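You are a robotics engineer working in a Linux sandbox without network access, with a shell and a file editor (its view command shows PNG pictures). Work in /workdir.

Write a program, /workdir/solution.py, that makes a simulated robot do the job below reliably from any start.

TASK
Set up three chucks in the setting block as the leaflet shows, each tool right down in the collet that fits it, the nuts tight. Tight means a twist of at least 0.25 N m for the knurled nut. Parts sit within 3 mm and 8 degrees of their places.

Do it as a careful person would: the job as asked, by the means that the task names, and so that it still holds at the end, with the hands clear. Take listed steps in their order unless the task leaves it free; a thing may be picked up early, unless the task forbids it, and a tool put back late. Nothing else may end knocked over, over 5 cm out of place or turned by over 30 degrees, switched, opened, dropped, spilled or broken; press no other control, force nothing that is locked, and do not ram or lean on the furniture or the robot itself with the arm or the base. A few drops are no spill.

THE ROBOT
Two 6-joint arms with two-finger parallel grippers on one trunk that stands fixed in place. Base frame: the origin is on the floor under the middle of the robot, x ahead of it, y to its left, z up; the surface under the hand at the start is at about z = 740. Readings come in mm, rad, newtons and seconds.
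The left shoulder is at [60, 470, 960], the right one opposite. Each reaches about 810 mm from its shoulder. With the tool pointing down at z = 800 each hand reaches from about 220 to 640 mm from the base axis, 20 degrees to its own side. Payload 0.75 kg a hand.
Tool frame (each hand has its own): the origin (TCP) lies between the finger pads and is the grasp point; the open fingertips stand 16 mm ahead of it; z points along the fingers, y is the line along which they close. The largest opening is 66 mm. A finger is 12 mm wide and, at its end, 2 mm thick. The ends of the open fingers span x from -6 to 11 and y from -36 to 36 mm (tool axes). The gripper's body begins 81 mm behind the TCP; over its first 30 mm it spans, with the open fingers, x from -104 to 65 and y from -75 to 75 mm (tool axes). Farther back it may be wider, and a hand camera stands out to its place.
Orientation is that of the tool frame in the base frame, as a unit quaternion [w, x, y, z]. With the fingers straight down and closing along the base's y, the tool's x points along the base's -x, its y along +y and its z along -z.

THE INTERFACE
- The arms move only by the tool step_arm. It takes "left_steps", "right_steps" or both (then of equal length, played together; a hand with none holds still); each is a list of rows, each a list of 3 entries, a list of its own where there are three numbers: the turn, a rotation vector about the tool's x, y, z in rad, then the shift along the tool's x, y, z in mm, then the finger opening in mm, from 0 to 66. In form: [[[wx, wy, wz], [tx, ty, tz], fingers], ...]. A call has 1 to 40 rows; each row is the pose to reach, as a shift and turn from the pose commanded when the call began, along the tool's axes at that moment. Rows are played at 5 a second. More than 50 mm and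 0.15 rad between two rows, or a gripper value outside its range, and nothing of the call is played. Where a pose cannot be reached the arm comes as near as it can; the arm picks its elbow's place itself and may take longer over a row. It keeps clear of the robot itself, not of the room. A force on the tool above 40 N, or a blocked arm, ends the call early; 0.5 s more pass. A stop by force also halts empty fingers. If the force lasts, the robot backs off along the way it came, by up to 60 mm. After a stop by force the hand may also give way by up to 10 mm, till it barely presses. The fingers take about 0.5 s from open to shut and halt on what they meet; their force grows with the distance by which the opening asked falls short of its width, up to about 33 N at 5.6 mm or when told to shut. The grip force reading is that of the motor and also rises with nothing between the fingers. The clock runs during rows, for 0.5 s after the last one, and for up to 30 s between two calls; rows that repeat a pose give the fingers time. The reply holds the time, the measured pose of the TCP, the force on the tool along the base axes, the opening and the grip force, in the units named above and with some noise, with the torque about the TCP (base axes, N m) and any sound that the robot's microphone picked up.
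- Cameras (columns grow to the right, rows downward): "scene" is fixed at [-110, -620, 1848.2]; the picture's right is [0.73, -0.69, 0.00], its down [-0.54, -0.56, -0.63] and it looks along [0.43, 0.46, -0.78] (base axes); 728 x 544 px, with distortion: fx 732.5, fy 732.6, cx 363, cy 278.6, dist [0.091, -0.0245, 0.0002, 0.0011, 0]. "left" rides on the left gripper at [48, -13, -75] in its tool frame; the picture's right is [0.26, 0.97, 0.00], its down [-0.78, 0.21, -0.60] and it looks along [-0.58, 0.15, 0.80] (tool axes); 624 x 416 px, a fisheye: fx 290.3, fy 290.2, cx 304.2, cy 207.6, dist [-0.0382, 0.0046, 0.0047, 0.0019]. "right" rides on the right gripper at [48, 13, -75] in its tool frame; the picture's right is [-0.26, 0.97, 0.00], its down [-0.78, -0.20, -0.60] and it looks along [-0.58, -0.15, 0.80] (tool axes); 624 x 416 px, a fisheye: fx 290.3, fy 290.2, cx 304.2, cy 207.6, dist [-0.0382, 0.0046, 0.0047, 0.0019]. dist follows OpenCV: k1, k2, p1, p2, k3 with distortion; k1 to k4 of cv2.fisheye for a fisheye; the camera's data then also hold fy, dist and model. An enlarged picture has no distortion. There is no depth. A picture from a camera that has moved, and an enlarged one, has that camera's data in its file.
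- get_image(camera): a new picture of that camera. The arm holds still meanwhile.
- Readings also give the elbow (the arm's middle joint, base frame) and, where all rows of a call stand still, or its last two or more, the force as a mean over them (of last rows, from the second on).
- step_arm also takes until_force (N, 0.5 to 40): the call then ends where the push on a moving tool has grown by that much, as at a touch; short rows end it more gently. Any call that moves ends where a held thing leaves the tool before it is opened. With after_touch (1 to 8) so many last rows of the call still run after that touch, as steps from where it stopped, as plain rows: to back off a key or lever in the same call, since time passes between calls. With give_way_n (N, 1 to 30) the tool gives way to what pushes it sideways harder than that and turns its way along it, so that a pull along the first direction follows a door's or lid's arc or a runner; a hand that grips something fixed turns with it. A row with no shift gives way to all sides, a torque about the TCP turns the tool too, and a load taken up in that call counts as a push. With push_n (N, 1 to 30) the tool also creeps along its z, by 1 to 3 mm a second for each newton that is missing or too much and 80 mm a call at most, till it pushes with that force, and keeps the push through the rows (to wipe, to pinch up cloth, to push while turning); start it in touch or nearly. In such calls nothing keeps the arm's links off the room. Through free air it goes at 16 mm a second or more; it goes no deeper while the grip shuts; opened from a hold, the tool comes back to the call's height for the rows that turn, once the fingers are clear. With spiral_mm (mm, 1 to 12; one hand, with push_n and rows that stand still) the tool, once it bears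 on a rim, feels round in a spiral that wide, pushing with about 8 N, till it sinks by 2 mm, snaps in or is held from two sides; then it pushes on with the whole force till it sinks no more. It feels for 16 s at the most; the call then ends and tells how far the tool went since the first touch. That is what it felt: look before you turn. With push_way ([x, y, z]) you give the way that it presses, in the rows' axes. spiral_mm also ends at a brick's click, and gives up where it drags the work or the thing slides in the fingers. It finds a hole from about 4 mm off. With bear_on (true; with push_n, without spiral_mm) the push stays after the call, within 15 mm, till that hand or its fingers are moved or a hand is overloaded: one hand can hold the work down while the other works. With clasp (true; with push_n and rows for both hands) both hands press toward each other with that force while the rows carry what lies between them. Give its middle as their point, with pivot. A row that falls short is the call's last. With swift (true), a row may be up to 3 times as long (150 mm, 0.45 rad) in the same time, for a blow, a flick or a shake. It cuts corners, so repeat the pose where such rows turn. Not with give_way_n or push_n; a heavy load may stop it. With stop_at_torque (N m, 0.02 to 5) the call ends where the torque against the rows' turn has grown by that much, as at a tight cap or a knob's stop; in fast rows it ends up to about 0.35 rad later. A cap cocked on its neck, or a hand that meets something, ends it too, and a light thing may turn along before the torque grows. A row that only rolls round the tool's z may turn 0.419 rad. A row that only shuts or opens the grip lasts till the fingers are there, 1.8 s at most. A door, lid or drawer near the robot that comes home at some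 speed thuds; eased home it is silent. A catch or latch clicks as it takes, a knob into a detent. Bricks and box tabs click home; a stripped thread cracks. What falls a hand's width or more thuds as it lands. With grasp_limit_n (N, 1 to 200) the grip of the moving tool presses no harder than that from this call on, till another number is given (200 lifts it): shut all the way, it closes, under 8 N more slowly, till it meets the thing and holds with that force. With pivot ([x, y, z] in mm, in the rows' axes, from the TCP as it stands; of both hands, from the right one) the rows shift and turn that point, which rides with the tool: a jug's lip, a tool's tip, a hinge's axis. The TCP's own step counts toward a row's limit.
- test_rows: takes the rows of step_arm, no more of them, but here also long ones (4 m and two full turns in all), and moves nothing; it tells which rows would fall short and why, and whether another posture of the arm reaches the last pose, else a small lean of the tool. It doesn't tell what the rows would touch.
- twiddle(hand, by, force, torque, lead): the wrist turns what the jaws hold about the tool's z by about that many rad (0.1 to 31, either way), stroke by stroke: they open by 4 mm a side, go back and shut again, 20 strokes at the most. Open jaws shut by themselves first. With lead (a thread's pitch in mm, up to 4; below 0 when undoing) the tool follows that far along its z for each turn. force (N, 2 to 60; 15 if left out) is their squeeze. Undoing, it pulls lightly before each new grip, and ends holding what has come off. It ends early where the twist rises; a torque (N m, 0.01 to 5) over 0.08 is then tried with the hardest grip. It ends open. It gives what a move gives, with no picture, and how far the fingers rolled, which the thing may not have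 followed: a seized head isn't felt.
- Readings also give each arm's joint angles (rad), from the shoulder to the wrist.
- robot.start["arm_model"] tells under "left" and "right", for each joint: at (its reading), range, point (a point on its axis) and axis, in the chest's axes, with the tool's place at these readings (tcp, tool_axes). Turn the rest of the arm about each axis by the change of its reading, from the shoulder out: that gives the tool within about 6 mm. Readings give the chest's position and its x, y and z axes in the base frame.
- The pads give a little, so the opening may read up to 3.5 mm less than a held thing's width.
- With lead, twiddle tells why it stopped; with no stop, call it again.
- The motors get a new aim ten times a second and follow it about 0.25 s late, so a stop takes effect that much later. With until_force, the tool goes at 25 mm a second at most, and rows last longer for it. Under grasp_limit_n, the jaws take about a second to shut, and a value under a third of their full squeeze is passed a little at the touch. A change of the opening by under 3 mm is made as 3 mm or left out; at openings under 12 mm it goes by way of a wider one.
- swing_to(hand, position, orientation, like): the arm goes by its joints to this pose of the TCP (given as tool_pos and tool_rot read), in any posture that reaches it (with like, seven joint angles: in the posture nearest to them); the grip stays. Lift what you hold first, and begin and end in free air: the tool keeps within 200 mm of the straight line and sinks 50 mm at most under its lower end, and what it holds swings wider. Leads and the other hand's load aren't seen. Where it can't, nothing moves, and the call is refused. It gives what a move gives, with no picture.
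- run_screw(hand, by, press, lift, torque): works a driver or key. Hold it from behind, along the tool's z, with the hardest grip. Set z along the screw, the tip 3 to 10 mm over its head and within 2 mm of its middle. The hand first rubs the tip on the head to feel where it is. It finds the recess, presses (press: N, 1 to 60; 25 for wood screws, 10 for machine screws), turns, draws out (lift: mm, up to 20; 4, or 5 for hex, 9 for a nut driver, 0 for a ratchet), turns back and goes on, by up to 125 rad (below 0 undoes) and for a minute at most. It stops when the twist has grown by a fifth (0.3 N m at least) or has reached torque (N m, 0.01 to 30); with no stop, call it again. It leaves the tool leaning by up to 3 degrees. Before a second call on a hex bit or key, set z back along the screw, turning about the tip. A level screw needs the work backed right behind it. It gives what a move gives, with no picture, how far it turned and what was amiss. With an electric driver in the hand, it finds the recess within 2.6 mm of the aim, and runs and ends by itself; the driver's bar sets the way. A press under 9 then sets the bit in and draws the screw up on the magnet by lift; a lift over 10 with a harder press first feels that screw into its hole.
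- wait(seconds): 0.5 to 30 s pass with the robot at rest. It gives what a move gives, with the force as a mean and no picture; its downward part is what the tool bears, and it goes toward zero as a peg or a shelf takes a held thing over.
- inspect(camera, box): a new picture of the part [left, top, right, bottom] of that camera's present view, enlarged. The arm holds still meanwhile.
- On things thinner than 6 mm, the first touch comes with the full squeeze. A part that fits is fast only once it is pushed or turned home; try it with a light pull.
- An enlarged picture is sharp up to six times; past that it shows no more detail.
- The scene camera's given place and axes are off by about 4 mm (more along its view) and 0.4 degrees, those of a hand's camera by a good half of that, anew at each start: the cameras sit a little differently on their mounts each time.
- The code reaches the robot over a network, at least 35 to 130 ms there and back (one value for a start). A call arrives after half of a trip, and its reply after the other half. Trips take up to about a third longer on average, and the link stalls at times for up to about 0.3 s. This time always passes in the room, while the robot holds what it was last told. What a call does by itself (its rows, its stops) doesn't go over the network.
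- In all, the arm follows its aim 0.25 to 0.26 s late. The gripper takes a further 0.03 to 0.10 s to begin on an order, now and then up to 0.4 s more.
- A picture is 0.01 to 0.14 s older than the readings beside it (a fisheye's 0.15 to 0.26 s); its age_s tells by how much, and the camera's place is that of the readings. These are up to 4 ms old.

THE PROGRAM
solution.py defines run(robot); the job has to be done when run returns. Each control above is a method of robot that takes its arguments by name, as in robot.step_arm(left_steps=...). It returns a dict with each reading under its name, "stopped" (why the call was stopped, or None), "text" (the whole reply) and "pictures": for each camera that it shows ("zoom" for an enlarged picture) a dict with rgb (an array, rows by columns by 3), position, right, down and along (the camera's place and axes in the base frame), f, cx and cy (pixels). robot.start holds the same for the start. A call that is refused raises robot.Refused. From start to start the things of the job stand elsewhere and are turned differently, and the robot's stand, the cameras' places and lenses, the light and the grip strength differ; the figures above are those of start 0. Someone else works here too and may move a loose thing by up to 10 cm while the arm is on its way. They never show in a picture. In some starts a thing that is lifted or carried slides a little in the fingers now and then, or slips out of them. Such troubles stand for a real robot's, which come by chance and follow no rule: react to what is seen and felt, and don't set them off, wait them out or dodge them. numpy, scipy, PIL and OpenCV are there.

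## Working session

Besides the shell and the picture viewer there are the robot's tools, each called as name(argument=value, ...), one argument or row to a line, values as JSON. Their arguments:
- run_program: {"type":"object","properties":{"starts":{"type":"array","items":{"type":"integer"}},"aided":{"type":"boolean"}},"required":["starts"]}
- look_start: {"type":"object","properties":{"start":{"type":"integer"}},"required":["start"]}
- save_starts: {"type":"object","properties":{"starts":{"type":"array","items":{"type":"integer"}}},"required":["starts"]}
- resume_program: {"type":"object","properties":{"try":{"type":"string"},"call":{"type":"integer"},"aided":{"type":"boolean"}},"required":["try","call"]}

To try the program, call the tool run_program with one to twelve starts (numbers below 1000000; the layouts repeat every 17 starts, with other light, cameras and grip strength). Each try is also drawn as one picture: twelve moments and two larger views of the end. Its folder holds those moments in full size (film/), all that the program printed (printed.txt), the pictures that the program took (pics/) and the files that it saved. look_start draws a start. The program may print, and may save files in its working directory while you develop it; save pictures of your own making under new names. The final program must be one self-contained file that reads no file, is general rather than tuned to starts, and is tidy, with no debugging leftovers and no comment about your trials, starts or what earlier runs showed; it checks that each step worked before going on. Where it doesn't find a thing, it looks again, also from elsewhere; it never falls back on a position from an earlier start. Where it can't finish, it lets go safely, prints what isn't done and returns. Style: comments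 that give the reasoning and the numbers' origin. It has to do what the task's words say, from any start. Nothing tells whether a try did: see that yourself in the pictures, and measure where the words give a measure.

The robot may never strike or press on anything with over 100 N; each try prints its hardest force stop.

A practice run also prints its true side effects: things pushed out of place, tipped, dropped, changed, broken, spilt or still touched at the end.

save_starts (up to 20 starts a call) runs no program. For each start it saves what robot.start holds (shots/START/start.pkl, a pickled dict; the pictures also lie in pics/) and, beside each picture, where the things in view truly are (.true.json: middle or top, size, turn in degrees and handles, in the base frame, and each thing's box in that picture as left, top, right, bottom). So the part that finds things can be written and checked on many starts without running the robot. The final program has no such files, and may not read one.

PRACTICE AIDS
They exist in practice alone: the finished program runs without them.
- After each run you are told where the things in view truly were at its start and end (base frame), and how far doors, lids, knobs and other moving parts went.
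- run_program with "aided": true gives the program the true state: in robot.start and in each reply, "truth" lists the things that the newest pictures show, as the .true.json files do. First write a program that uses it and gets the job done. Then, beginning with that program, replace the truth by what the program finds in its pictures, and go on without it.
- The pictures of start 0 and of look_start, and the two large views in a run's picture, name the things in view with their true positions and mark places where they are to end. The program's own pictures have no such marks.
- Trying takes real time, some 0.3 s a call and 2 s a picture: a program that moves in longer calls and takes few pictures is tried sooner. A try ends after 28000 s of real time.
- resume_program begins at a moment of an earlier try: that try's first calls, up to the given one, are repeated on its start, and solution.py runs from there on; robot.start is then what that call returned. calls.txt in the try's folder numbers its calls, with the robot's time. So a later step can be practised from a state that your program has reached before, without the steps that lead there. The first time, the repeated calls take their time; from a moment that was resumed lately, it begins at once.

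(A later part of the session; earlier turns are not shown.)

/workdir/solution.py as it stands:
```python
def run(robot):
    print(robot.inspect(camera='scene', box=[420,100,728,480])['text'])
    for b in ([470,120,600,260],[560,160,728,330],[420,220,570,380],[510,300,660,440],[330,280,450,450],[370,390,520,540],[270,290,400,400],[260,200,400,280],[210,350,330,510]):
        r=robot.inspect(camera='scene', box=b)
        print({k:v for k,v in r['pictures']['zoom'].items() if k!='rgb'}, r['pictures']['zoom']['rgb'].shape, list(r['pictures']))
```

View /tmp/a.png

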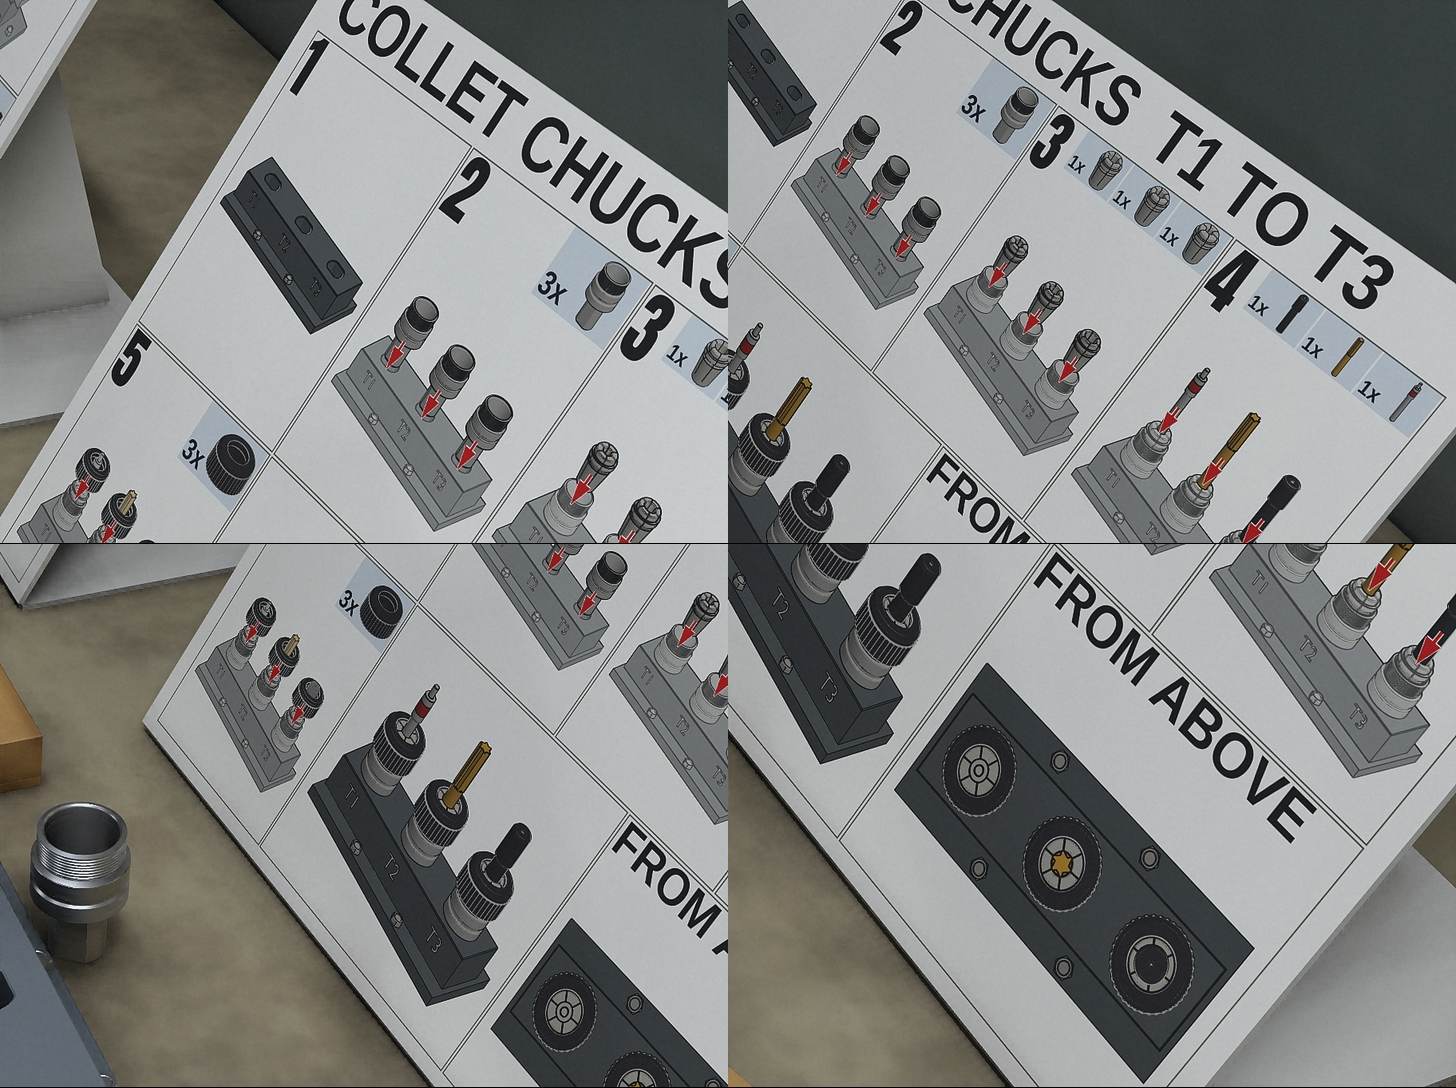

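View /tmp/b.png

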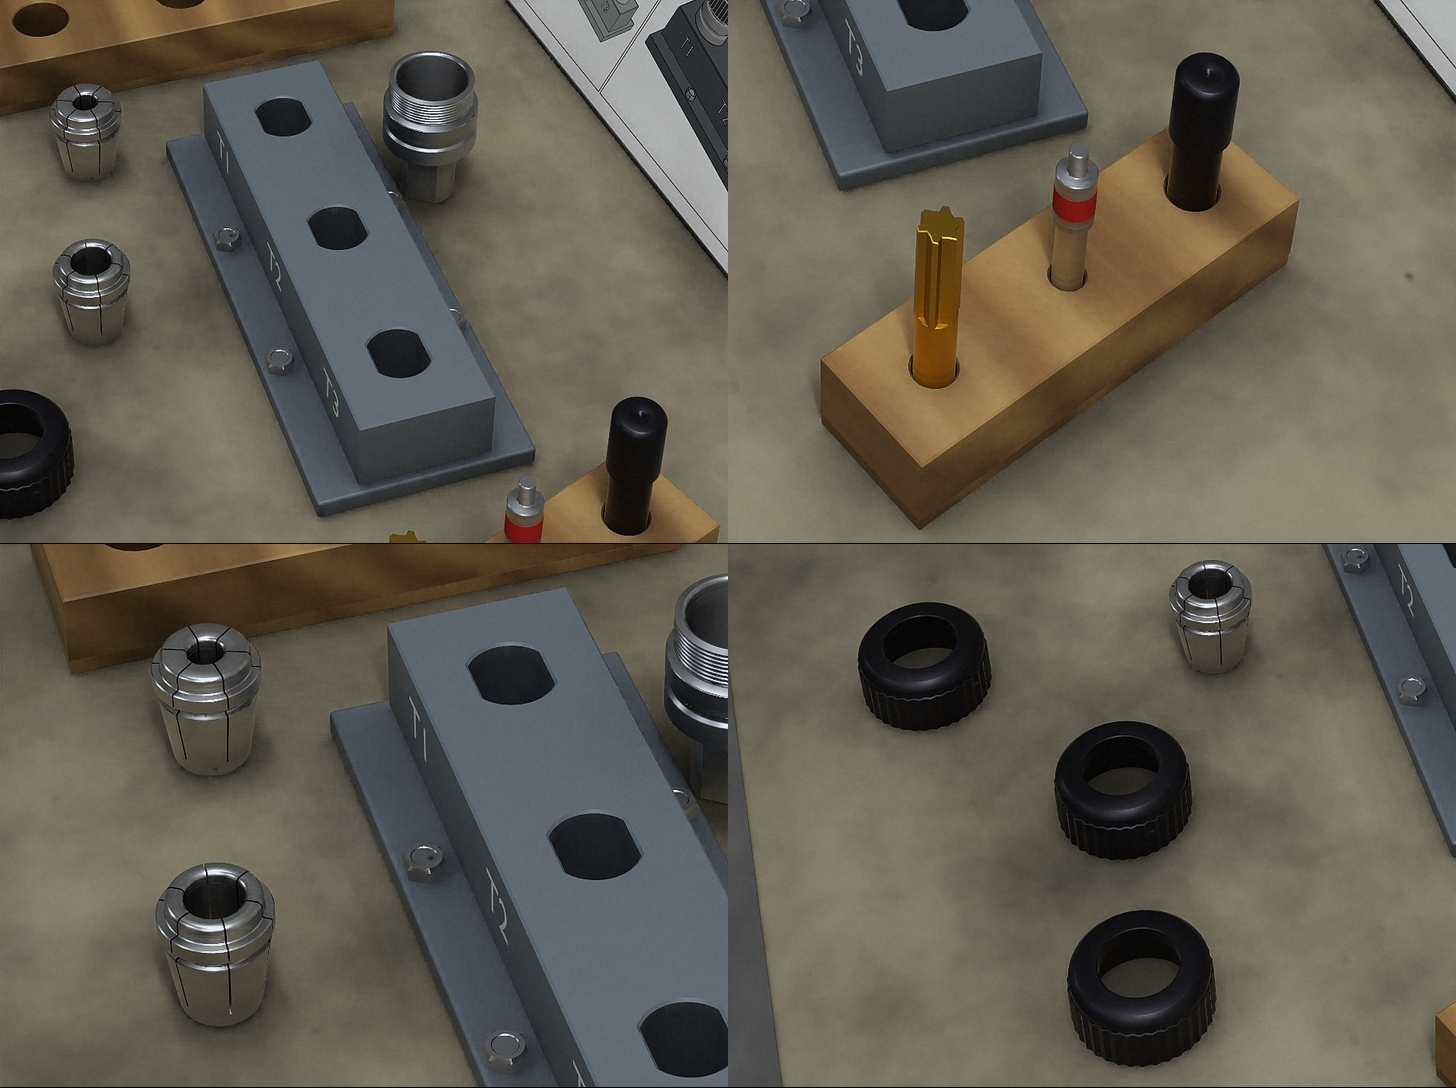

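View /workdir/runs/002_start2/film.png

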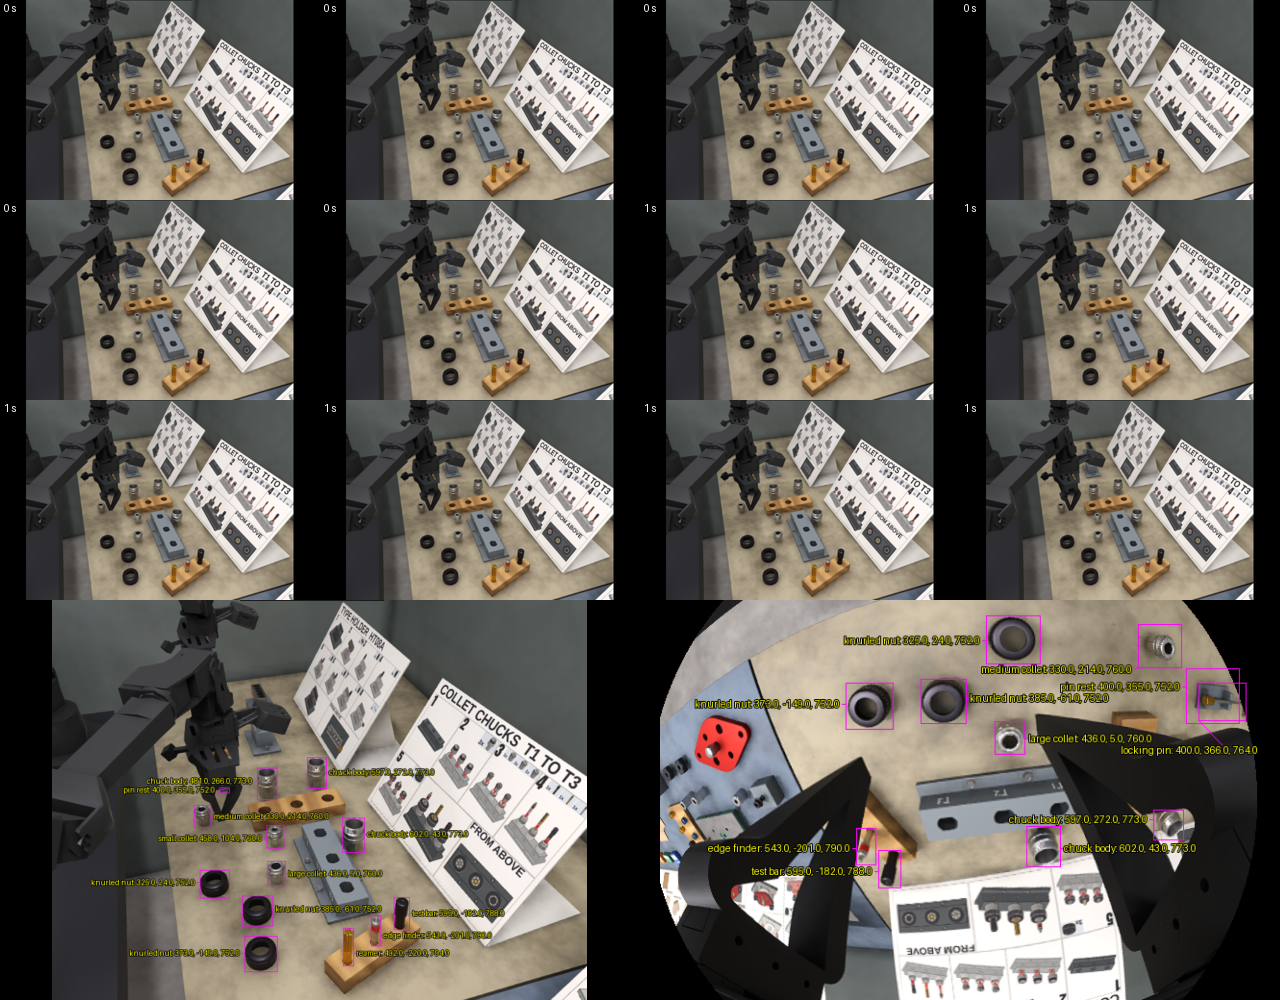

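View /tmp/sc1.png

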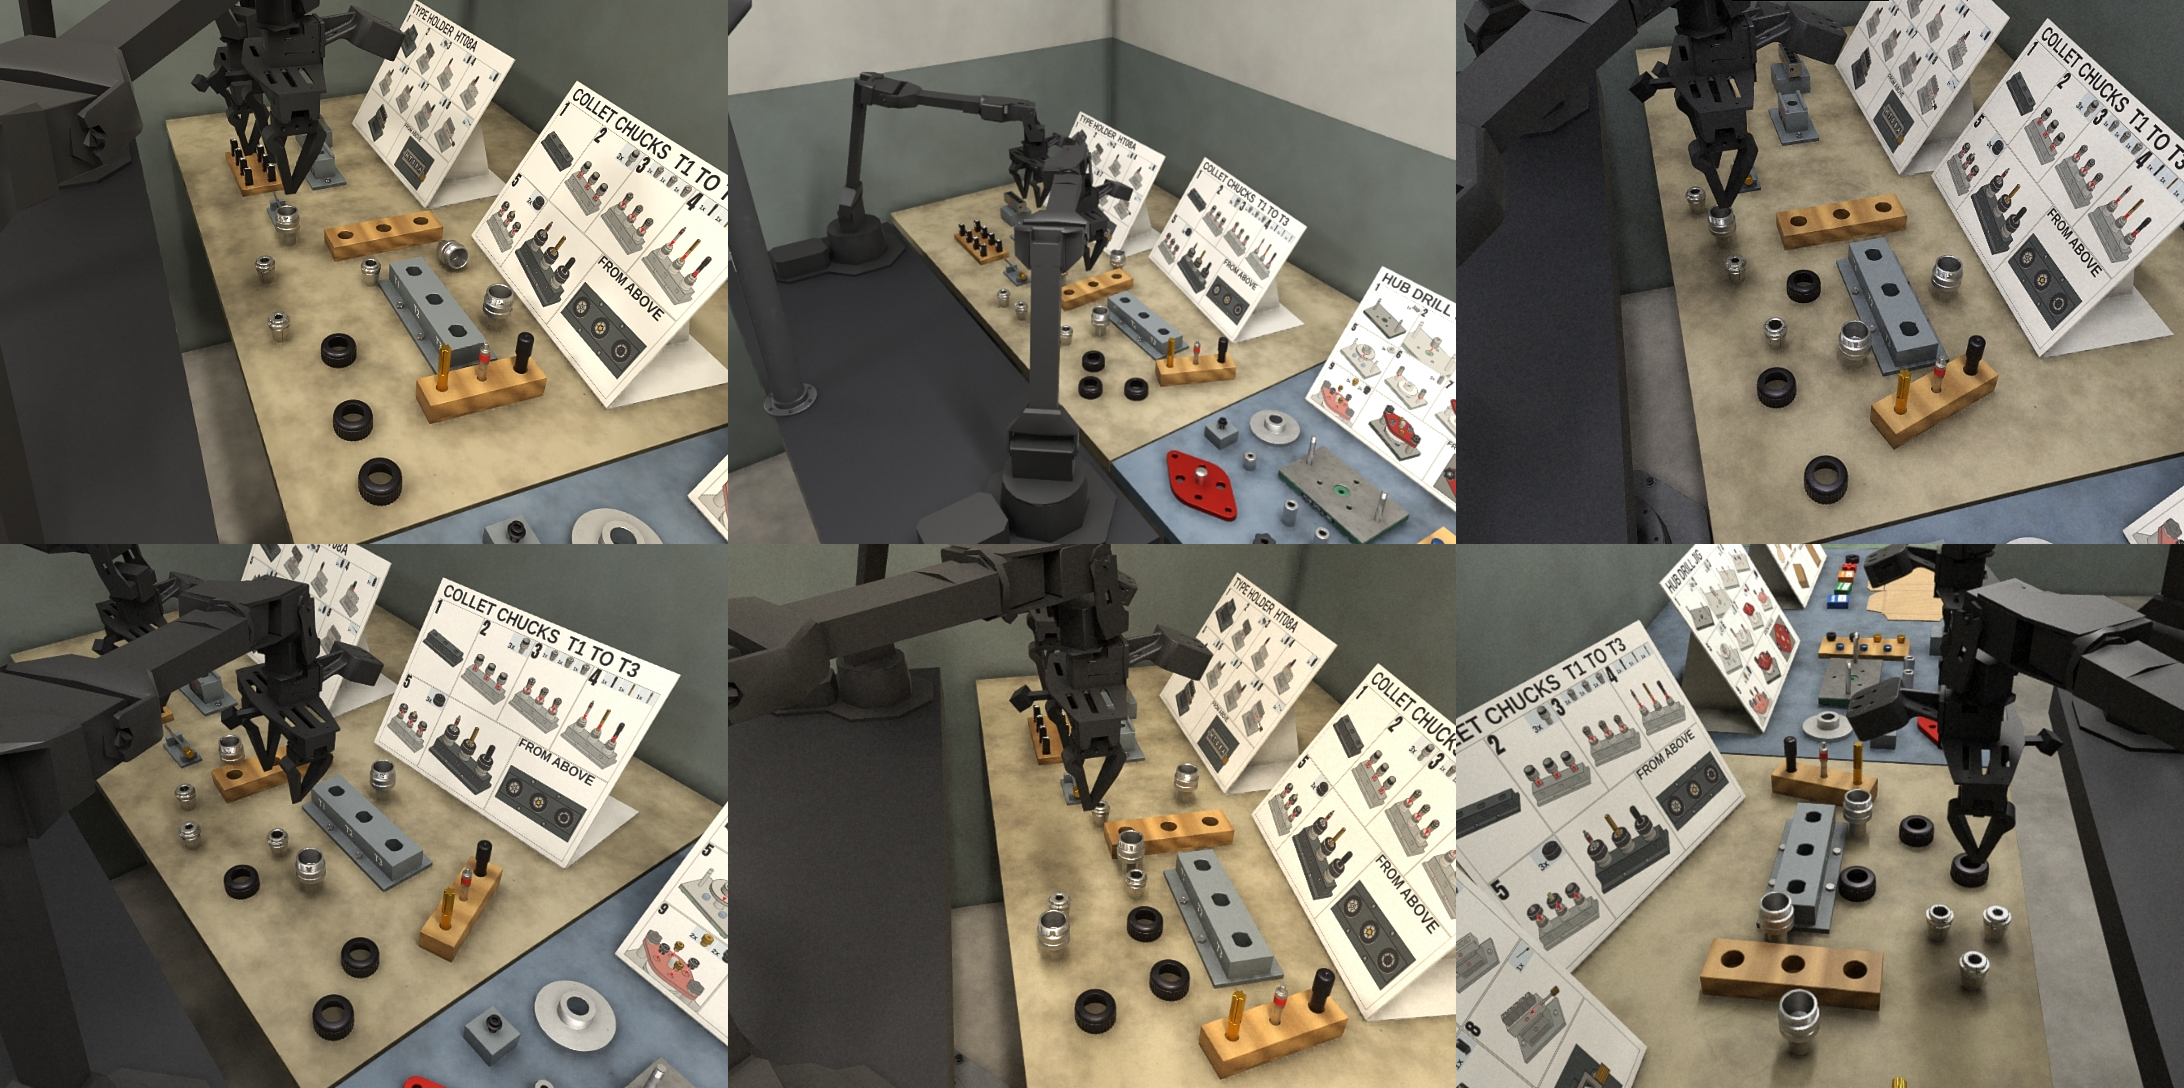

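View /tmp/sc2.png

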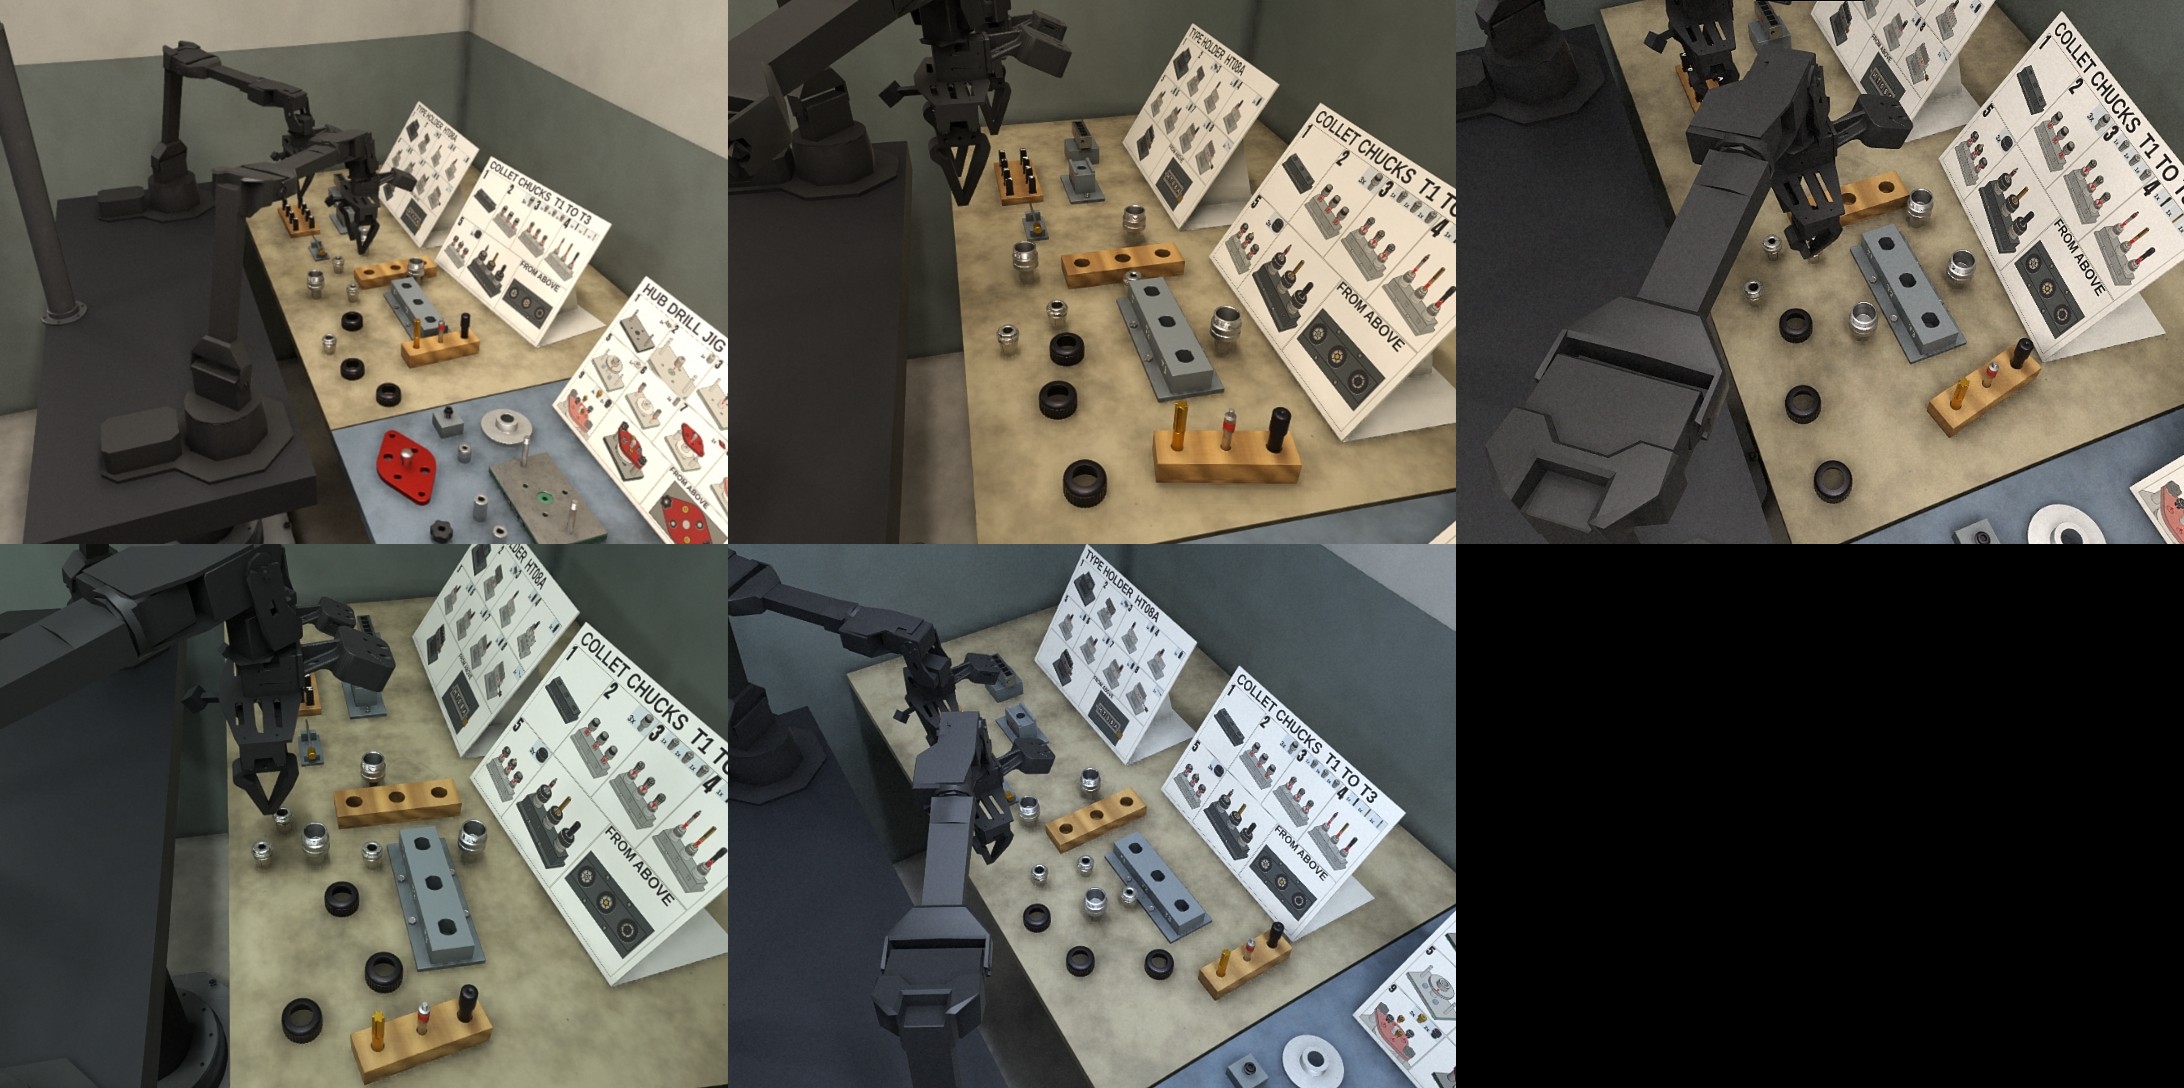

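```bash
cd /workdir; python3 - <<'E'
import json,pickle
import numpy as np
for s in range(17):
    d={}
    for c in ['scene','left','right']:
        for t in json.load(open(f'shots/{s}/pics/000_{c}.true.json'))['things']:
            d[(t['name'],tuple(t['centre']))]=t
    st=pickle.load(open(f'shots/{s}/start.pkl','rb'))
    print('start',s,'cam',st['pictures']['scene']['position'],round(st['pictures']['scene']['f']), st['pictures']['left']['f'],st['pictures']['left']['model'], st['pictures']['left']['rgb'].shape)
    o=''
    for k in sorted(d):
        t=d[k]
        if any(w in t['name'] for w in ['chuck','collet','nut','finder','reamer','test bar']):
            o+=' %s(%d,%d,%d|%d)'%(''.join(w[:2] for w in t['name'].split()),*t['centre'],t['yaw'])
    print(o)
E
cat runs/002_start2/calls.txt | head -5
```

```text
start 0 cam [-110.  -620.  1848.2] 732 290.3 fisheye (416, 624, 3)
 chbl(479,100,755|-83) chbo(366,-28,773|127) chbo(404,-114,773|67) chbo(484,56,773|146) edfi(498,-332,790|-99) knnu(274,-337,752|-81) knnu(333,-126,752|-95) knnu(336,-236,752|63) laco(261,13,760|49) meco(329,114,760|-135) re(444,-323,794|-99) smco(253,115,760|-25) teba(552,-341,788|-99)
start 1 cam [ 146.1 -602.5 1459.1] 548 290.3 fisheye (416, 624, 3)
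 chbl(575,82,755|-90) chbo(481,-145,773|-8) chbo(539,196,773|-88) chbo(620,207,773|-138) edfi(507,-313,790|-115) knnu(369,-232,752|63) knnu(373,-339,752|-54) knnu(411,-117,752|4) laco(482,-81,760|17) meco(368,52,760|75) re(457,-290,794|-115) smco(439,70,760|-79) teba(556,-337,788|-115)
start 2 cam [ 316.5 -655.7 1440.1] 700 290.3 fisheye (416, 624, 3)
 chbl(525,182,755|-90) chbo(481,266,773|106) chbo(597,272,773|-84) chbo(602,43,773|144) edfi(543,-201,790|-70) knnu(325,24,752|-61) knnu(373,-149,752|47) knnu(385,-61,752|-94) laco(436,5,760|-156) meco(330,214,760|8) re(492,-220,794|-70) smco(458,104,760|34) teba(595,-182,788|-70)
start 3 cam [ 328.6 -716.8 1364. ] 651 290.3 fisheye (416, 624, 3)
 chbl(525,232,755|-90) chbo(405,-23,773|90) chbo(423,43,773|-157) chbo(624,-51,773|43) edfi(504,-170,790|-59) knnu(304,-18,752|-81) knnu(337,-186,752|-28) knnu(363,-92,752|-1) laco(343,211,760|8) meco(322,160,760|94) re(457,-198,794|-59) smco(393,135,760|-159) teba(551,-141,788|-59)
start 4 cam [ 230.2 -589.9 1468.3] 578 290.3 fisheye (416, 624, 3)
 chbl(475,182,755|-90) chbo(386,87,773|53) chbo(388,-18,773|83) chbo(499,304,773|-114) edfi(453,-229,790|-60) knnu(278,-15,752|-94) knnu(302,-230,752|-94) knnu(375,-112,752|-66) laco(282,78,760|83) meco(425,249,760|-2) re(405,-256,794|-60) smco(339,172,760|-15) teba(501,-201,788|-60)
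start 5 cam [ 252.  -812.4 1469.1] 620 290.3 fisheye (416, 624, 3)
 chbl(481,-26,755|-81) chbo(277,97,773|-63) chbo(395,-194,773|124) chbo(533,27,773|-44) edfi(494,-422,790|-102) knnu(283,-148,752|-172) knnu(293,-418,752|-111) knnu(337,-283,752|-146) laco(379,-119,760|117) meco(408,84,760|156) re(440,-410,794|-102) smco(276,-66,760|134) teba(547,-434,788|-102)
start 6 cam [ 187.5 -729.3 1378.5] 652 290.3 fisheye (416, 624, 3)
 chbl(549,166,755|-91) chbo(392,222,773|-91) chbo(620,-104,773|-65) chbo(631,70,760|26) edfi(532,-220,790|-92) knnu(360,-304,752|-7) knnu(360,-210,752|176) knnu(383,-84,752|25) laco(486,62,760|-178) meco(329,128,760|48) re(477,-218,794|-92) smco(315,-17,760|-91) teba(587,-222,788|-92)
start 7 cam [ -288.6 -1166.6  1722.2] 732 290.3 fisheye (416, 624, 3)
 chbl(525,132,755|-90) chbo(448,-21,773|3) chbo(482,219,773|121) chbo(629,179,773|-19) edfi(535,-253,790|-113) knnu(322,-179,752|-179) knnu(374,-109,752|2) knnu(398,-233,752|-72) laco(365,-8,760|-128) meco(316,206,760|160) re(484,-231,794|-113) smco(326,134,760|-164) teba(585,-275,788|-113)
start 8 cam [ 270.8 -691.9 1456.5] 688 290.3 fisheye (416, 624, 3)
 chbl(525,132,755|-90) chbo(337,140,773|-126) chbo(464,-141,773|165) chbo(625,-56,773|-88) edfi(541,-230,790|-72) knnu(356,-161,752|147) knnu(383,-300,752|146) knnu(432,7,752|-151) laco(372,-82,760|-18) meco(308,236,760|-130) re(488,-247,794|-72) smco(342,56,760|155) teba(593,-213,788|-72)
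start 9 cam [ 118.4 -751.4 1450. ] 649 290.3 fisheye (416, 624, 3)
 chbl(503,55,755|-96) chbo(416,-204,773|-122) chbo(451,103,773|172) chbo(619,-102,773|-42) edfi(559,-365,790|-67) knnu(324,-398,752|-87) knnu(337,-142,752|132) knnu(399,-348,752|108) laco(414,-114,760|-110) meco(347,64,760|-51) re(508,-386,794|-67) smco(315,-22,760|74) teba(610,-343,788|-67)
start 10 cam [ 240.7 -770.6 1388.8] 644 290.3 fisheye (416, 624, 3)
 chbl(525,32,755|-90) chbo(307,-179,773|116) chbo(446,-31,773|175) chbo(588,140,773|113) edfi(532,-352,790|-80) knnu(341,-283,752|-91) knnu(436,-155,752|-116) knnu(441,-255,752|-25) laco(441,-85,760|-172) meco(427,100,760|-159) re(478,-361,794|-80) smco(325,-111,760|130) teba(586,-343,788|-80)
start 11 cam [ 407.5  591.8 1384.8] 726 290.3 fisheye (416, 624, 3)
 chbl(525,32,755|-90) chbo(479,-258,773|53) chbo(504,116,773|-99) chbo(555,-29,773|114) edfi(540,-354,790|-104) knnu(321,-180,752|67) knnu(394,-259,752|-78) knnu(468,-134,752|-114) laco(362,-63,760|158) meco(324,9,760|91) re(487,-342,794|-104) smco(295,-70,760|-122) teba(594,-367,788|-104)
start 12 cam [    5.8 -1415.2  1683. ] 732 290.3 fisheye (416, 624, 3)
 chbl(551,73,755|-89) chbo(340,45,773|98) chbo(514,212,773|-89) chbo(587,28,773|111) edfi(533,-259,790|-88) knnu(338,-263,752|-115) knnu(381,-362,752|-11) knnu(387,-96,752|153) laco(312,-178,760|22) meco(423,145,760|-85) re(478,-260,794|-88) smco(419,4,760|-167) teba(588,-257,788|-88)
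start 13 cam [ 285.7 -677.  1351.2] 629 290.3 fisheye (416, 624, 3)
 chbl(525,182,755|-90) chbo(363,193,773|-77) chbo(570,275,773|43) chbo(616,-40,773|153) edfi(538,-233,790|-102) knnu(366,-98,752|-113) knnu(374,-230,752|89) knnu(395,-4,752|-82) laco(393,64,760|2) meco(315,21,760|101) re(484,-221,794|-102) smco(525,115,760|-9) teba(592,-244,788|-102)
start 14 cam [ 158.2 -600.1 1623.4] 672 290.3 fisheye (416, 624, 3)
 chbl(475,82,755|-90) chbo(399,-151,773|-22) chbo(571,13,773|10) chbo(574,-121,773|156) edfi(517,-300,790|-77) knnu(275,-340,752|151) knnu(277,-226,752|-86) knnu(312,-104,752|9) laco(385,9,760|157) meco(271,-34,760|104) re(463,-312,794|-77) smco(325,38,760|98) teba(571,-288,788|-77)
start 15 cam [ 352.6 -709.  1486.5] 640 290.3 fisheye (416, 624, 3)
 chbl(525,32,755|-90) chbo(384,-58,773|91) chbo(495,90,773|-6) chbo(615,-89,773|-55) edfi(477,-366,790|-79) knnu(339,-320,752|149) knnu(411,-144,752|-98) knnu(450,-270,752|-147) laco(339,16,760|154) meco(466,-79,760|111) re(423,-376,794|-79) smco(305,-51,760|9) teba(531,-356,788|-79)
start 16 cam [  73.1 -721.6 1862.1] 732 290.3 fisheye (416, 624, 3)
 chbo(460,-104,773|-85) chbo(460,151,773|51) chbo(603,155,773|132) edfi(626,-323,790|-89) knnu(364,-60,752|140) knnu(388,-175,752|-23) knnu(501,-249,752|126) laco(410,14,760|3) meco(494,-11,760|45) re(571,-324,794|-89) smco(527,-112,760|-76) teba(681,-323,788|-89)
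1 0.1 s inspect
2 0.1 s inspect
3 0.2 s inspect
4 0.3 s inspect
5 0.3 s inspect
```

```bash
mkdir -p /workdir/dev; cd /workdir; cat > dev/util.py <<'E'
import json,pickle,numpy as np,cv2
from scipy.spatial.transform import Rotation as Rot
from scipy.optimize import least_squares
def camR(c): 
    R=np.array([c['right'],c['down'],c['along']],float).T
    u,_,v=np.linalg.svd(R); return u@v
def proj(c,P,R=None,t=None):
    R=camR(c) if R is None else R; t=np.array(c['position']) if t is None else t
    q=(np.asarray(P,float)-t)@R
    return projq(c,q)
def projq(c,q):
    m=c.get('model'); fy=c.get('fy',c['f'])
    if m=='fisheye':
        r=np.hypot(q[...,0],q[...,1])+1e-12; th=np.arctan2(r,q[...,2]); k=c['dist']
        td=th*(1+k[0]*th**2+k[1]*th**4+k[2]*th**6+k[3]*th**8)
        x=q[...,0]/r*td;y=q[...,1]/r*td
    else:
        x=q[...,0]/q[...,2];y=q[...,1]/q[...,2]
        if m=='radial':
            k1,k2,p1,p2,k3=c['dist'];r2=x*x+y*y;g=1+k1*r2+k2*r2*r2+k3*r2**3
            x,y=x*g+2*p1*x*y+p2*(r2+2*x*x),y*g+p1*(r2+2*y*y)+2*p2*x*y
    return np.stack([c['f']*x+c['cx'],fy*y+c['cy']],-1)
def corners(t):
    s=np.array(t['size'])/2;a=np.radians(t['yaw'])
    R=Rot.from_euler('z',a).as_matrix()
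    return np.array([[i,j,k] for i in(-1,1) for j in(-1,1) for k in(-1,1)])*s@R.T+t['centre']
def pose_from_boxes(c,things):
    H,W=(416,624) if c.get('model')=='fisheye' else (544,728)
    T=[t for t in things if 'box' in t and t['tilt']==0 and t['box'][0]>1 and t['box'][1]>1 and t['box'][2]<W-2 and t['box'][3]<H-2]
    R0=camR(c);t0=np.array(c['position'])
    def res(x):
        R=Rot.from_rotvec(x[:3]).as_matrix()@R0;o=[]
        for t in T:
            p=proj(c,corners(t),R,t0+x[3:]);o+=list(np.r_[p.min(0),p.max(0)]-t['box'])
        return np.array(o)
    s=least_squares(res,np.zeros(6),loss='soft_l1',x_scale=[.01]*3+[3]*3)
    return s.x,res(s.x),T
E
python3 - <<'E'
import sys;sys.path.insert(0,'dev')
from util import *
np.set_printoptions(precision=1,suppress=True,linewidth=200)
for s in range(17):
    st=pickle.load(open(f'shots/{s}/start.pkl','rb'))
    o=''
    for c in ['scene','left','right']:
        th=json.load(open(f'shots/{s}/pics/000_{c}.true.json'))['things']
        x,r,T=pose_from_boxes(st['pictures'][c],th)
        o+=f' | {c[0]} {np.degrees(x[:3])} {x[3:]} {np.median(abs(r)):.1f} n{len(T)}'
    print(s,o)
print([t for t in json.load(open(f'shots/6/pics/000_scene.true.json'))['things'] if t['tilt']])
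print(r.reshape(-1,4))
E
```

```text
0  | s [-0.5  0.4 -0.3] [ 3.6 13.9 32.1] 2.3 n15 | l [2.2 2.8 1.8] [22.3 -6.4 13.4] 3.8 n13 | r [ 3.6  5.4 -4.7] [15.7  2.8 10. ] 2.9 n13
1  | s [-0.6  1.2 -0.4] [ 1.   0.3 31.4] 4.0 n15 | l [ 4.8 -0.8  3.1] [  2.1 -16.9   6.8] 3.3 n12 | r [ 0.9  0.7 -3.7] [3.9 3.6 4. ] 5.0 n13
2  | s [-1.5  0.2 -0.9] [-26.6  -8.1  54.7] 4.4 n14 | l [ 3.1 -0.7  0.8] [  5.7 -19.5   6.6] 2.3 n10 | r [-1.2  2.6  3.1] [12.1  0.6 10.2] 5.9 n12
3  | s [-0.6 -0.1 -0.3] [-1.3 -0.  26.5] 2.6 n15 | l [ 4.8 -0.3  0.2] [ 11.  -14.    3.2] 2.8 n8 | r [-2.2 -1.3  1.1] [-2.3  5.9  4.3] 4.0 n14
4  | s [-1.5  0.6 -0.2] [-2.   0.2 36.9] 2.5 n16 | l [2.7 1.7 1.9] [ 10.6 -12.7   6.2] 3.0 n10 | r [2.2 2.1 0.7] [-0.3  3.8  7.7] 4.3 n13
5  | s [-1.   0.6 -0. ] [-3.   1.9 33.7] 3.0 n16 | l [-1.3  0.2  2.6] [-0.8 -7.   4.7] 3.2 n10 | r [-2.2 -6.1 -3.3] [-28.7  21.2   2.3] 4.1 n7
6  | s [-1.2  0.6 -0.9] [-13.7  -7.6  33.2] 3.0 n15 | l [-0.2  0.4 -2.9] [0.4 6.9 2.5] 3.5 n11 | r [ 0.6 -0.3 -2.9] [-4.   8.9 -2.1] 3.0 n14
7  | s [-0.7  0.4 -1.1] [-46.9  -6.   42.1] 2.0 n16 | l [-1.2 -1.2  2.4] [-3.3 -9.2 -2.9] 2.8 n7 | r [-3.   1.  -0.8] [11.6 -6.3  5.5] 5.7 n14
8  | s [-1.6  0.1 -0.5] [-14.1   0.1  47.6] 2.9 n15 | l [0.1 0.2 0.7] [11.7 -4.3  4.6] 3.9 n14 | r [-3.5 -1.6 -0.8] [-7.6 11.8  4.5] 3.4 n15
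9  | s [-0.5 -0.6 -1.1] [-31.4  -5.7  21. ] 2.9 n15 | l [-0.5  1.3  4.4] [ 7.1 -7.2  5.7] 3.5 n9 | r [ 0.9  3.5 -2.8] [-0.3  1.4 15.8] 6.5 n14
10  | s [-1.3  0.9 -0.5] [-6.   1.2 35.4] 3.1 n16 | l [ 1.7  0.  -5. ] [-6.2 11.3 -2.4] 2.3 n12 | r [-1.2  0.1 -0.4] [ 7.8 14.5 10.8] 4.0 n14
11  | s [ 2.1 -0.9 -0.5] [ 6.4 -1.2 41.1] 3.8 n14 | l [-1.8  1.7 -1.8] [ 3.6 -3.4  7.7] 3.3 n12 | r [ 1.1 -1.  -1.5] [1.5 1.6 3.3] 4.6 n13
12  | s [-0.1  0.5 -0.4] [-13.3 -16.   29.4] 1.5 n16 | l [0.5 2.4 1. ] [ 7.2 -9.9  6. ] 3.5 n13 | r [-1.3  1.2 -2. ] [ 6.9 -8.2 -0.3] 2.5 n13
13  | s [-0.8  0.1 -0.5] [-8.7 -3.2 17.4] 2.5 n16 | l [-2.7 -2.7 -1.6] [ -6.5 -10.4  -3. ] 2.9 n14 | r [-1.   3.6  2.5] [26.1  5.  14.5] 2.8 n13
14  | s [-2.1  3.1 -0.4] [38.8 28.8 39.5] 3.2 n14 | l [-1.1  0.1 -1.2] [ -0.3 -10.5  10.6] 2.5 n12 | r [ 2.1 -2.8 -2.1] [-8.  11.7  5.1] 4.5 n14
15  | s [-2.5  0.5 -0.8] [-1.  13.3 61.8] 2.8 n15 | l [-0.9  1.4 -2.6] [ 1.  11.   1.3] 3.1 n12 | r [ 0.7 -3.   0.8] [-16.9  -5.2   0.4] 2.6 n15
16  | s [-2.8  3.3 -1.2] [47.4 36.3 90.6] 3.4 n14 | l [ 2.3  7.3 -2.9] [49.  -2.5 21.2] 3.2 n9 | r [-3.7  6.5 -2.3] [43.1 26.6 32.7] 3.0 n13
[{'name': 'chuck body', 'centre': [631.0, 70.0, 760.0], 'size': [42.0, 42.0, 66.0], 'yaw': 26.0, 'tilt': 74, 'foot_top_z': [724.0, 796.0], 'box': [436, 240, 469, 269]}]
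[[-4.4 -5.4  2.2  5. ]
 [-1.5 -7.6  5.1  2.5]
 [-6.  -5.9  0.8  2.3]
 [-7.5 -4.   1.8  6.8]
 [-0.9 -7.9  6.2 -2. ]
 [-1.2 -5.8  6.1  3.4]
 [-7.8 -1.6  0.4  6.2]
 [ 0.1  0.6  2.2  4.6]
 [-3.  -3.5  7.9  7.4]
 [ 0.6  6.  -0.3 -6.3]
 [ 3.   9.8 -1.5  1. ]
 [-1.8 -0.1 -1.9 -4.1]
 [ 0.3  0.3  0.5 -1.6]]
```

```bash
cd /workdir; cat >> dev/util.py <<'E'
def load(path):
    c=json.load(open(path.replace('.png','.json'))); c['rgb']=cv2.imread(path)[...,::-1].copy(); return c
def ray(c,uv):
    uv=np.asarray(uv,float); x=(uv[...,0]-c['cx'])/c['f']; y=(uv[...,1]-c['cy'])/c.get('fy',c['f'])
    m=c.get('model')
    if m=='fisheye':
        td=np.hypot(x,y)+1e-12;th=td.copy();k=c['dist']
        for _ in range(8): th=td/(1+k[0]*th**2+k[1]*th**4+k[2]*th**6+k[3]*th**8)
        q=np.stack([x/td*np.sin(th),y/td*np.sin(th),np.cos(th)],-1)
    else:
        if m=='radial':
            k1,k2,p1,p2,k3=c['dist'];x0,y0=x,y
            for _ in range(10):
                r2=x*x+y*y;g=1+k1*r2+k2*r2*r2+k3*r2**3
                x,y=(x0-2*p1*x*y-p2*(r2+2*x*x))/g,(y0-p1*(r2+2*y*y)-2*p2*x*y)/g
        q=np.stack([x,y,np.ones_like(x)],-1)
    return q@camR(c).T
def onz(c,uv,z):
    d=ray(c,uv);t=np.array(c['position']);return t+d*((z-t[2])/d[...,2])[...,None]
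E
python3 - <<'E'
import sys;sys.path.insert(0,'dev')
from util import *
np.set_printoptions(precision=1,suppress=True,linewidth=200)
c=load('runs/002_start2/pics/006_zoom.png')
print(onz(c,[[319,517],[535,462]],740), onz(c,[[166,141],[319,511],[535,455]],746), onz(c,[[358,484],[492,447]],746))
for z in (776,780,782): print(z,onz(c,[[204,83],[318,61],[495,398],[360,430],[283,117],[337,228],[399,353]],z))
print(proj(c,[[458,104,780],[436,5,780],[602,43,806]]))
E
```

```text
[[ 503.8 -123.8  740. ]
 [ 594.7 -124.1  740. ]] [[ 504.2   99.3  746. ]
 [ 503.2 -125.6  746. ]
 [ 593.7 -125.3  746. ]] [[ 521.9 -117.7  746. ]
 [ 579.  -116.3  746. ]]
776 [[ 523.2   99.6  776. ]
 [ 577.7   98.6  776. ]
 [ 578.  -117.1  776. ]
 [ 522.5 -116.3  776. ]
 [ 550.3   66.2  776. ]
 [ 550.2   -8.5  776. ]
 [ 550.6  -83.5  776. ]]
780 [[ 522.    95.   780. ]
 [ 576.2   94.   780. ]
 [ 576.5 -120.3  780. ]
 [ 521.3 -119.6  780. ]
 [ 548.9   61.8  780. ]
 [ 548.8  -12.4  780. ]
 [ 549.2  -86.9  780. ]]
782 [[ 521.4   92.7  782. ]
 [ 575.4   91.7  782. ]
 [ 575.7 -122.   782. ]
 [ 520.7 -121.2  782. ]
 [ 548.2   59.7  782. ]
 [ 548.1  -14.4  782. ]
 [ 548.5  -88.6  782. ]]
[[ 61.8  98.8]
 [ 65.7 258. ]
 [411.8  74.8]]
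```

```bash
cd /workdir; cat > dev/lib0.py <<'E'
import numpy as np, pickle, time, cv2
from scipy.spatial.transform import Rotation as Rot
np.set_printoptions(precision=1,suppress=True,linewidth=200)
LOG=[]
def Q(q): return Rot.from_quat([q[1],q[2],q[3],q[0]]).as_matrix()
def rv(R): return Rot.from_matrix(R).as_rotvec()
def ex(v): return Rot.from_rotvec(v).as_matrix()
def ori(az,tilt,roll=0):
    return ex([0,0,np.radians(az)])@ex([0,-np.radians(tilt),0])@np.diag([-1.,1,-1])@ex([0,0,np.radians(roll)])
class Arm:
    def __init__(s,robot,h):
        s.r=robot;s.h=h;s.gap=66;s.read(robot.start)
    def read(s,r):
        s.last=r;s.p=np.array(r[s.h+'_tool_pos']);s.R=Q(r[s.h+'_tool_rot']);s.q=np.array(r[s.h+'_joint angles']);s.F=np.array(r[s.h+'_wrist_force'])
    def rows(s,rows,**k):
        t=time.time();r=s.r.step_arm(**{s.h+'_steps':rows},**k);s.read(r);s.dt=time.time()-t
        return r
    def step(s,dp,w=(0,0,0),gap=None,v=40,hold=0,**k):
        if gap is not None:s.gap=gap
        t=s.R.T@np.array(dp,float);w=s.R.T@np.array(w,float)
        n=int(min(40-hold,max(1,np.ceil(np.linalg.norm(t)/v),np.ceil(np.linalg.norm(w)/.13))))
        rows=[[list(map(float,w*i/n)),list(map(float,t*i/n)),s.gap] for i in range(1,n+1)]
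        return s.rows(rows+[rows[-1]]*hold,**k)
    def go(s,p,R,it=1,**k):
        for _ in range(it):
            r=s.step(np.array(p)-s.p,rv(R@s.R.T),**k)
        return r
    def err(s,p,R): return s.p-p,np.degrees(rv(s.R@R.T))
def pic(robot,cam,box=None,tag=''):
    r=robot.get_image(camera=cam) if box is None else robot.inspect(camera=cam,box=box)
    c=r['pictures'][cam if box is None else 'zoom']
    LOG.append(dict(tag=tag,cam=cam,box=box,c={k:v for k,v in c.items() if k!='rgb'},r={k:v for k,v in r.items() if k not in('pictures','text')}))
    return c
def dump(): pickle.dump(LOG,open('log.pkl','wb'))
E
cat dev/lib0.py > solution.py; cat >> solution.py <<'E'
def run(robot):
    a=Arm(robot,'right');l=Arm(robot,'left')
    l.go([330,400,1050],ori(0,0))
    p=np.array([520,-110,900.]);R=ori(38,35)
    for i in range(4):
        r=a.go(p,R);print('it',i,*a.err(p,R),a.F,a.dt,r['clock'],list(r['pictures']))
    print(r['text'])
    for i in range(3):
        r=robot.wait(seconds=1);a.read(r);print('wait',*a.err(p,R),a.F)
    for ax in range(3):
        for d in [1]*6+[-1]*10+[1]*8+[-4]:
            v=np.zeros(3);v[ax]=d;p0=a.p.copy();a.step(v);print(ax,d,a.p-p0,*a.err(p,R),a.F,'%.2f'%a.dt)
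    t=time.time();pic(robot,'right');print(time.time()-t)
    pic(robot,'right',[200,60,450,260]);print(time.time()-t)
    pic(robot,'scene')
    pic(robot,'scene',[250,200,500,450])
    dump()
E
```

```text
(no output)
```

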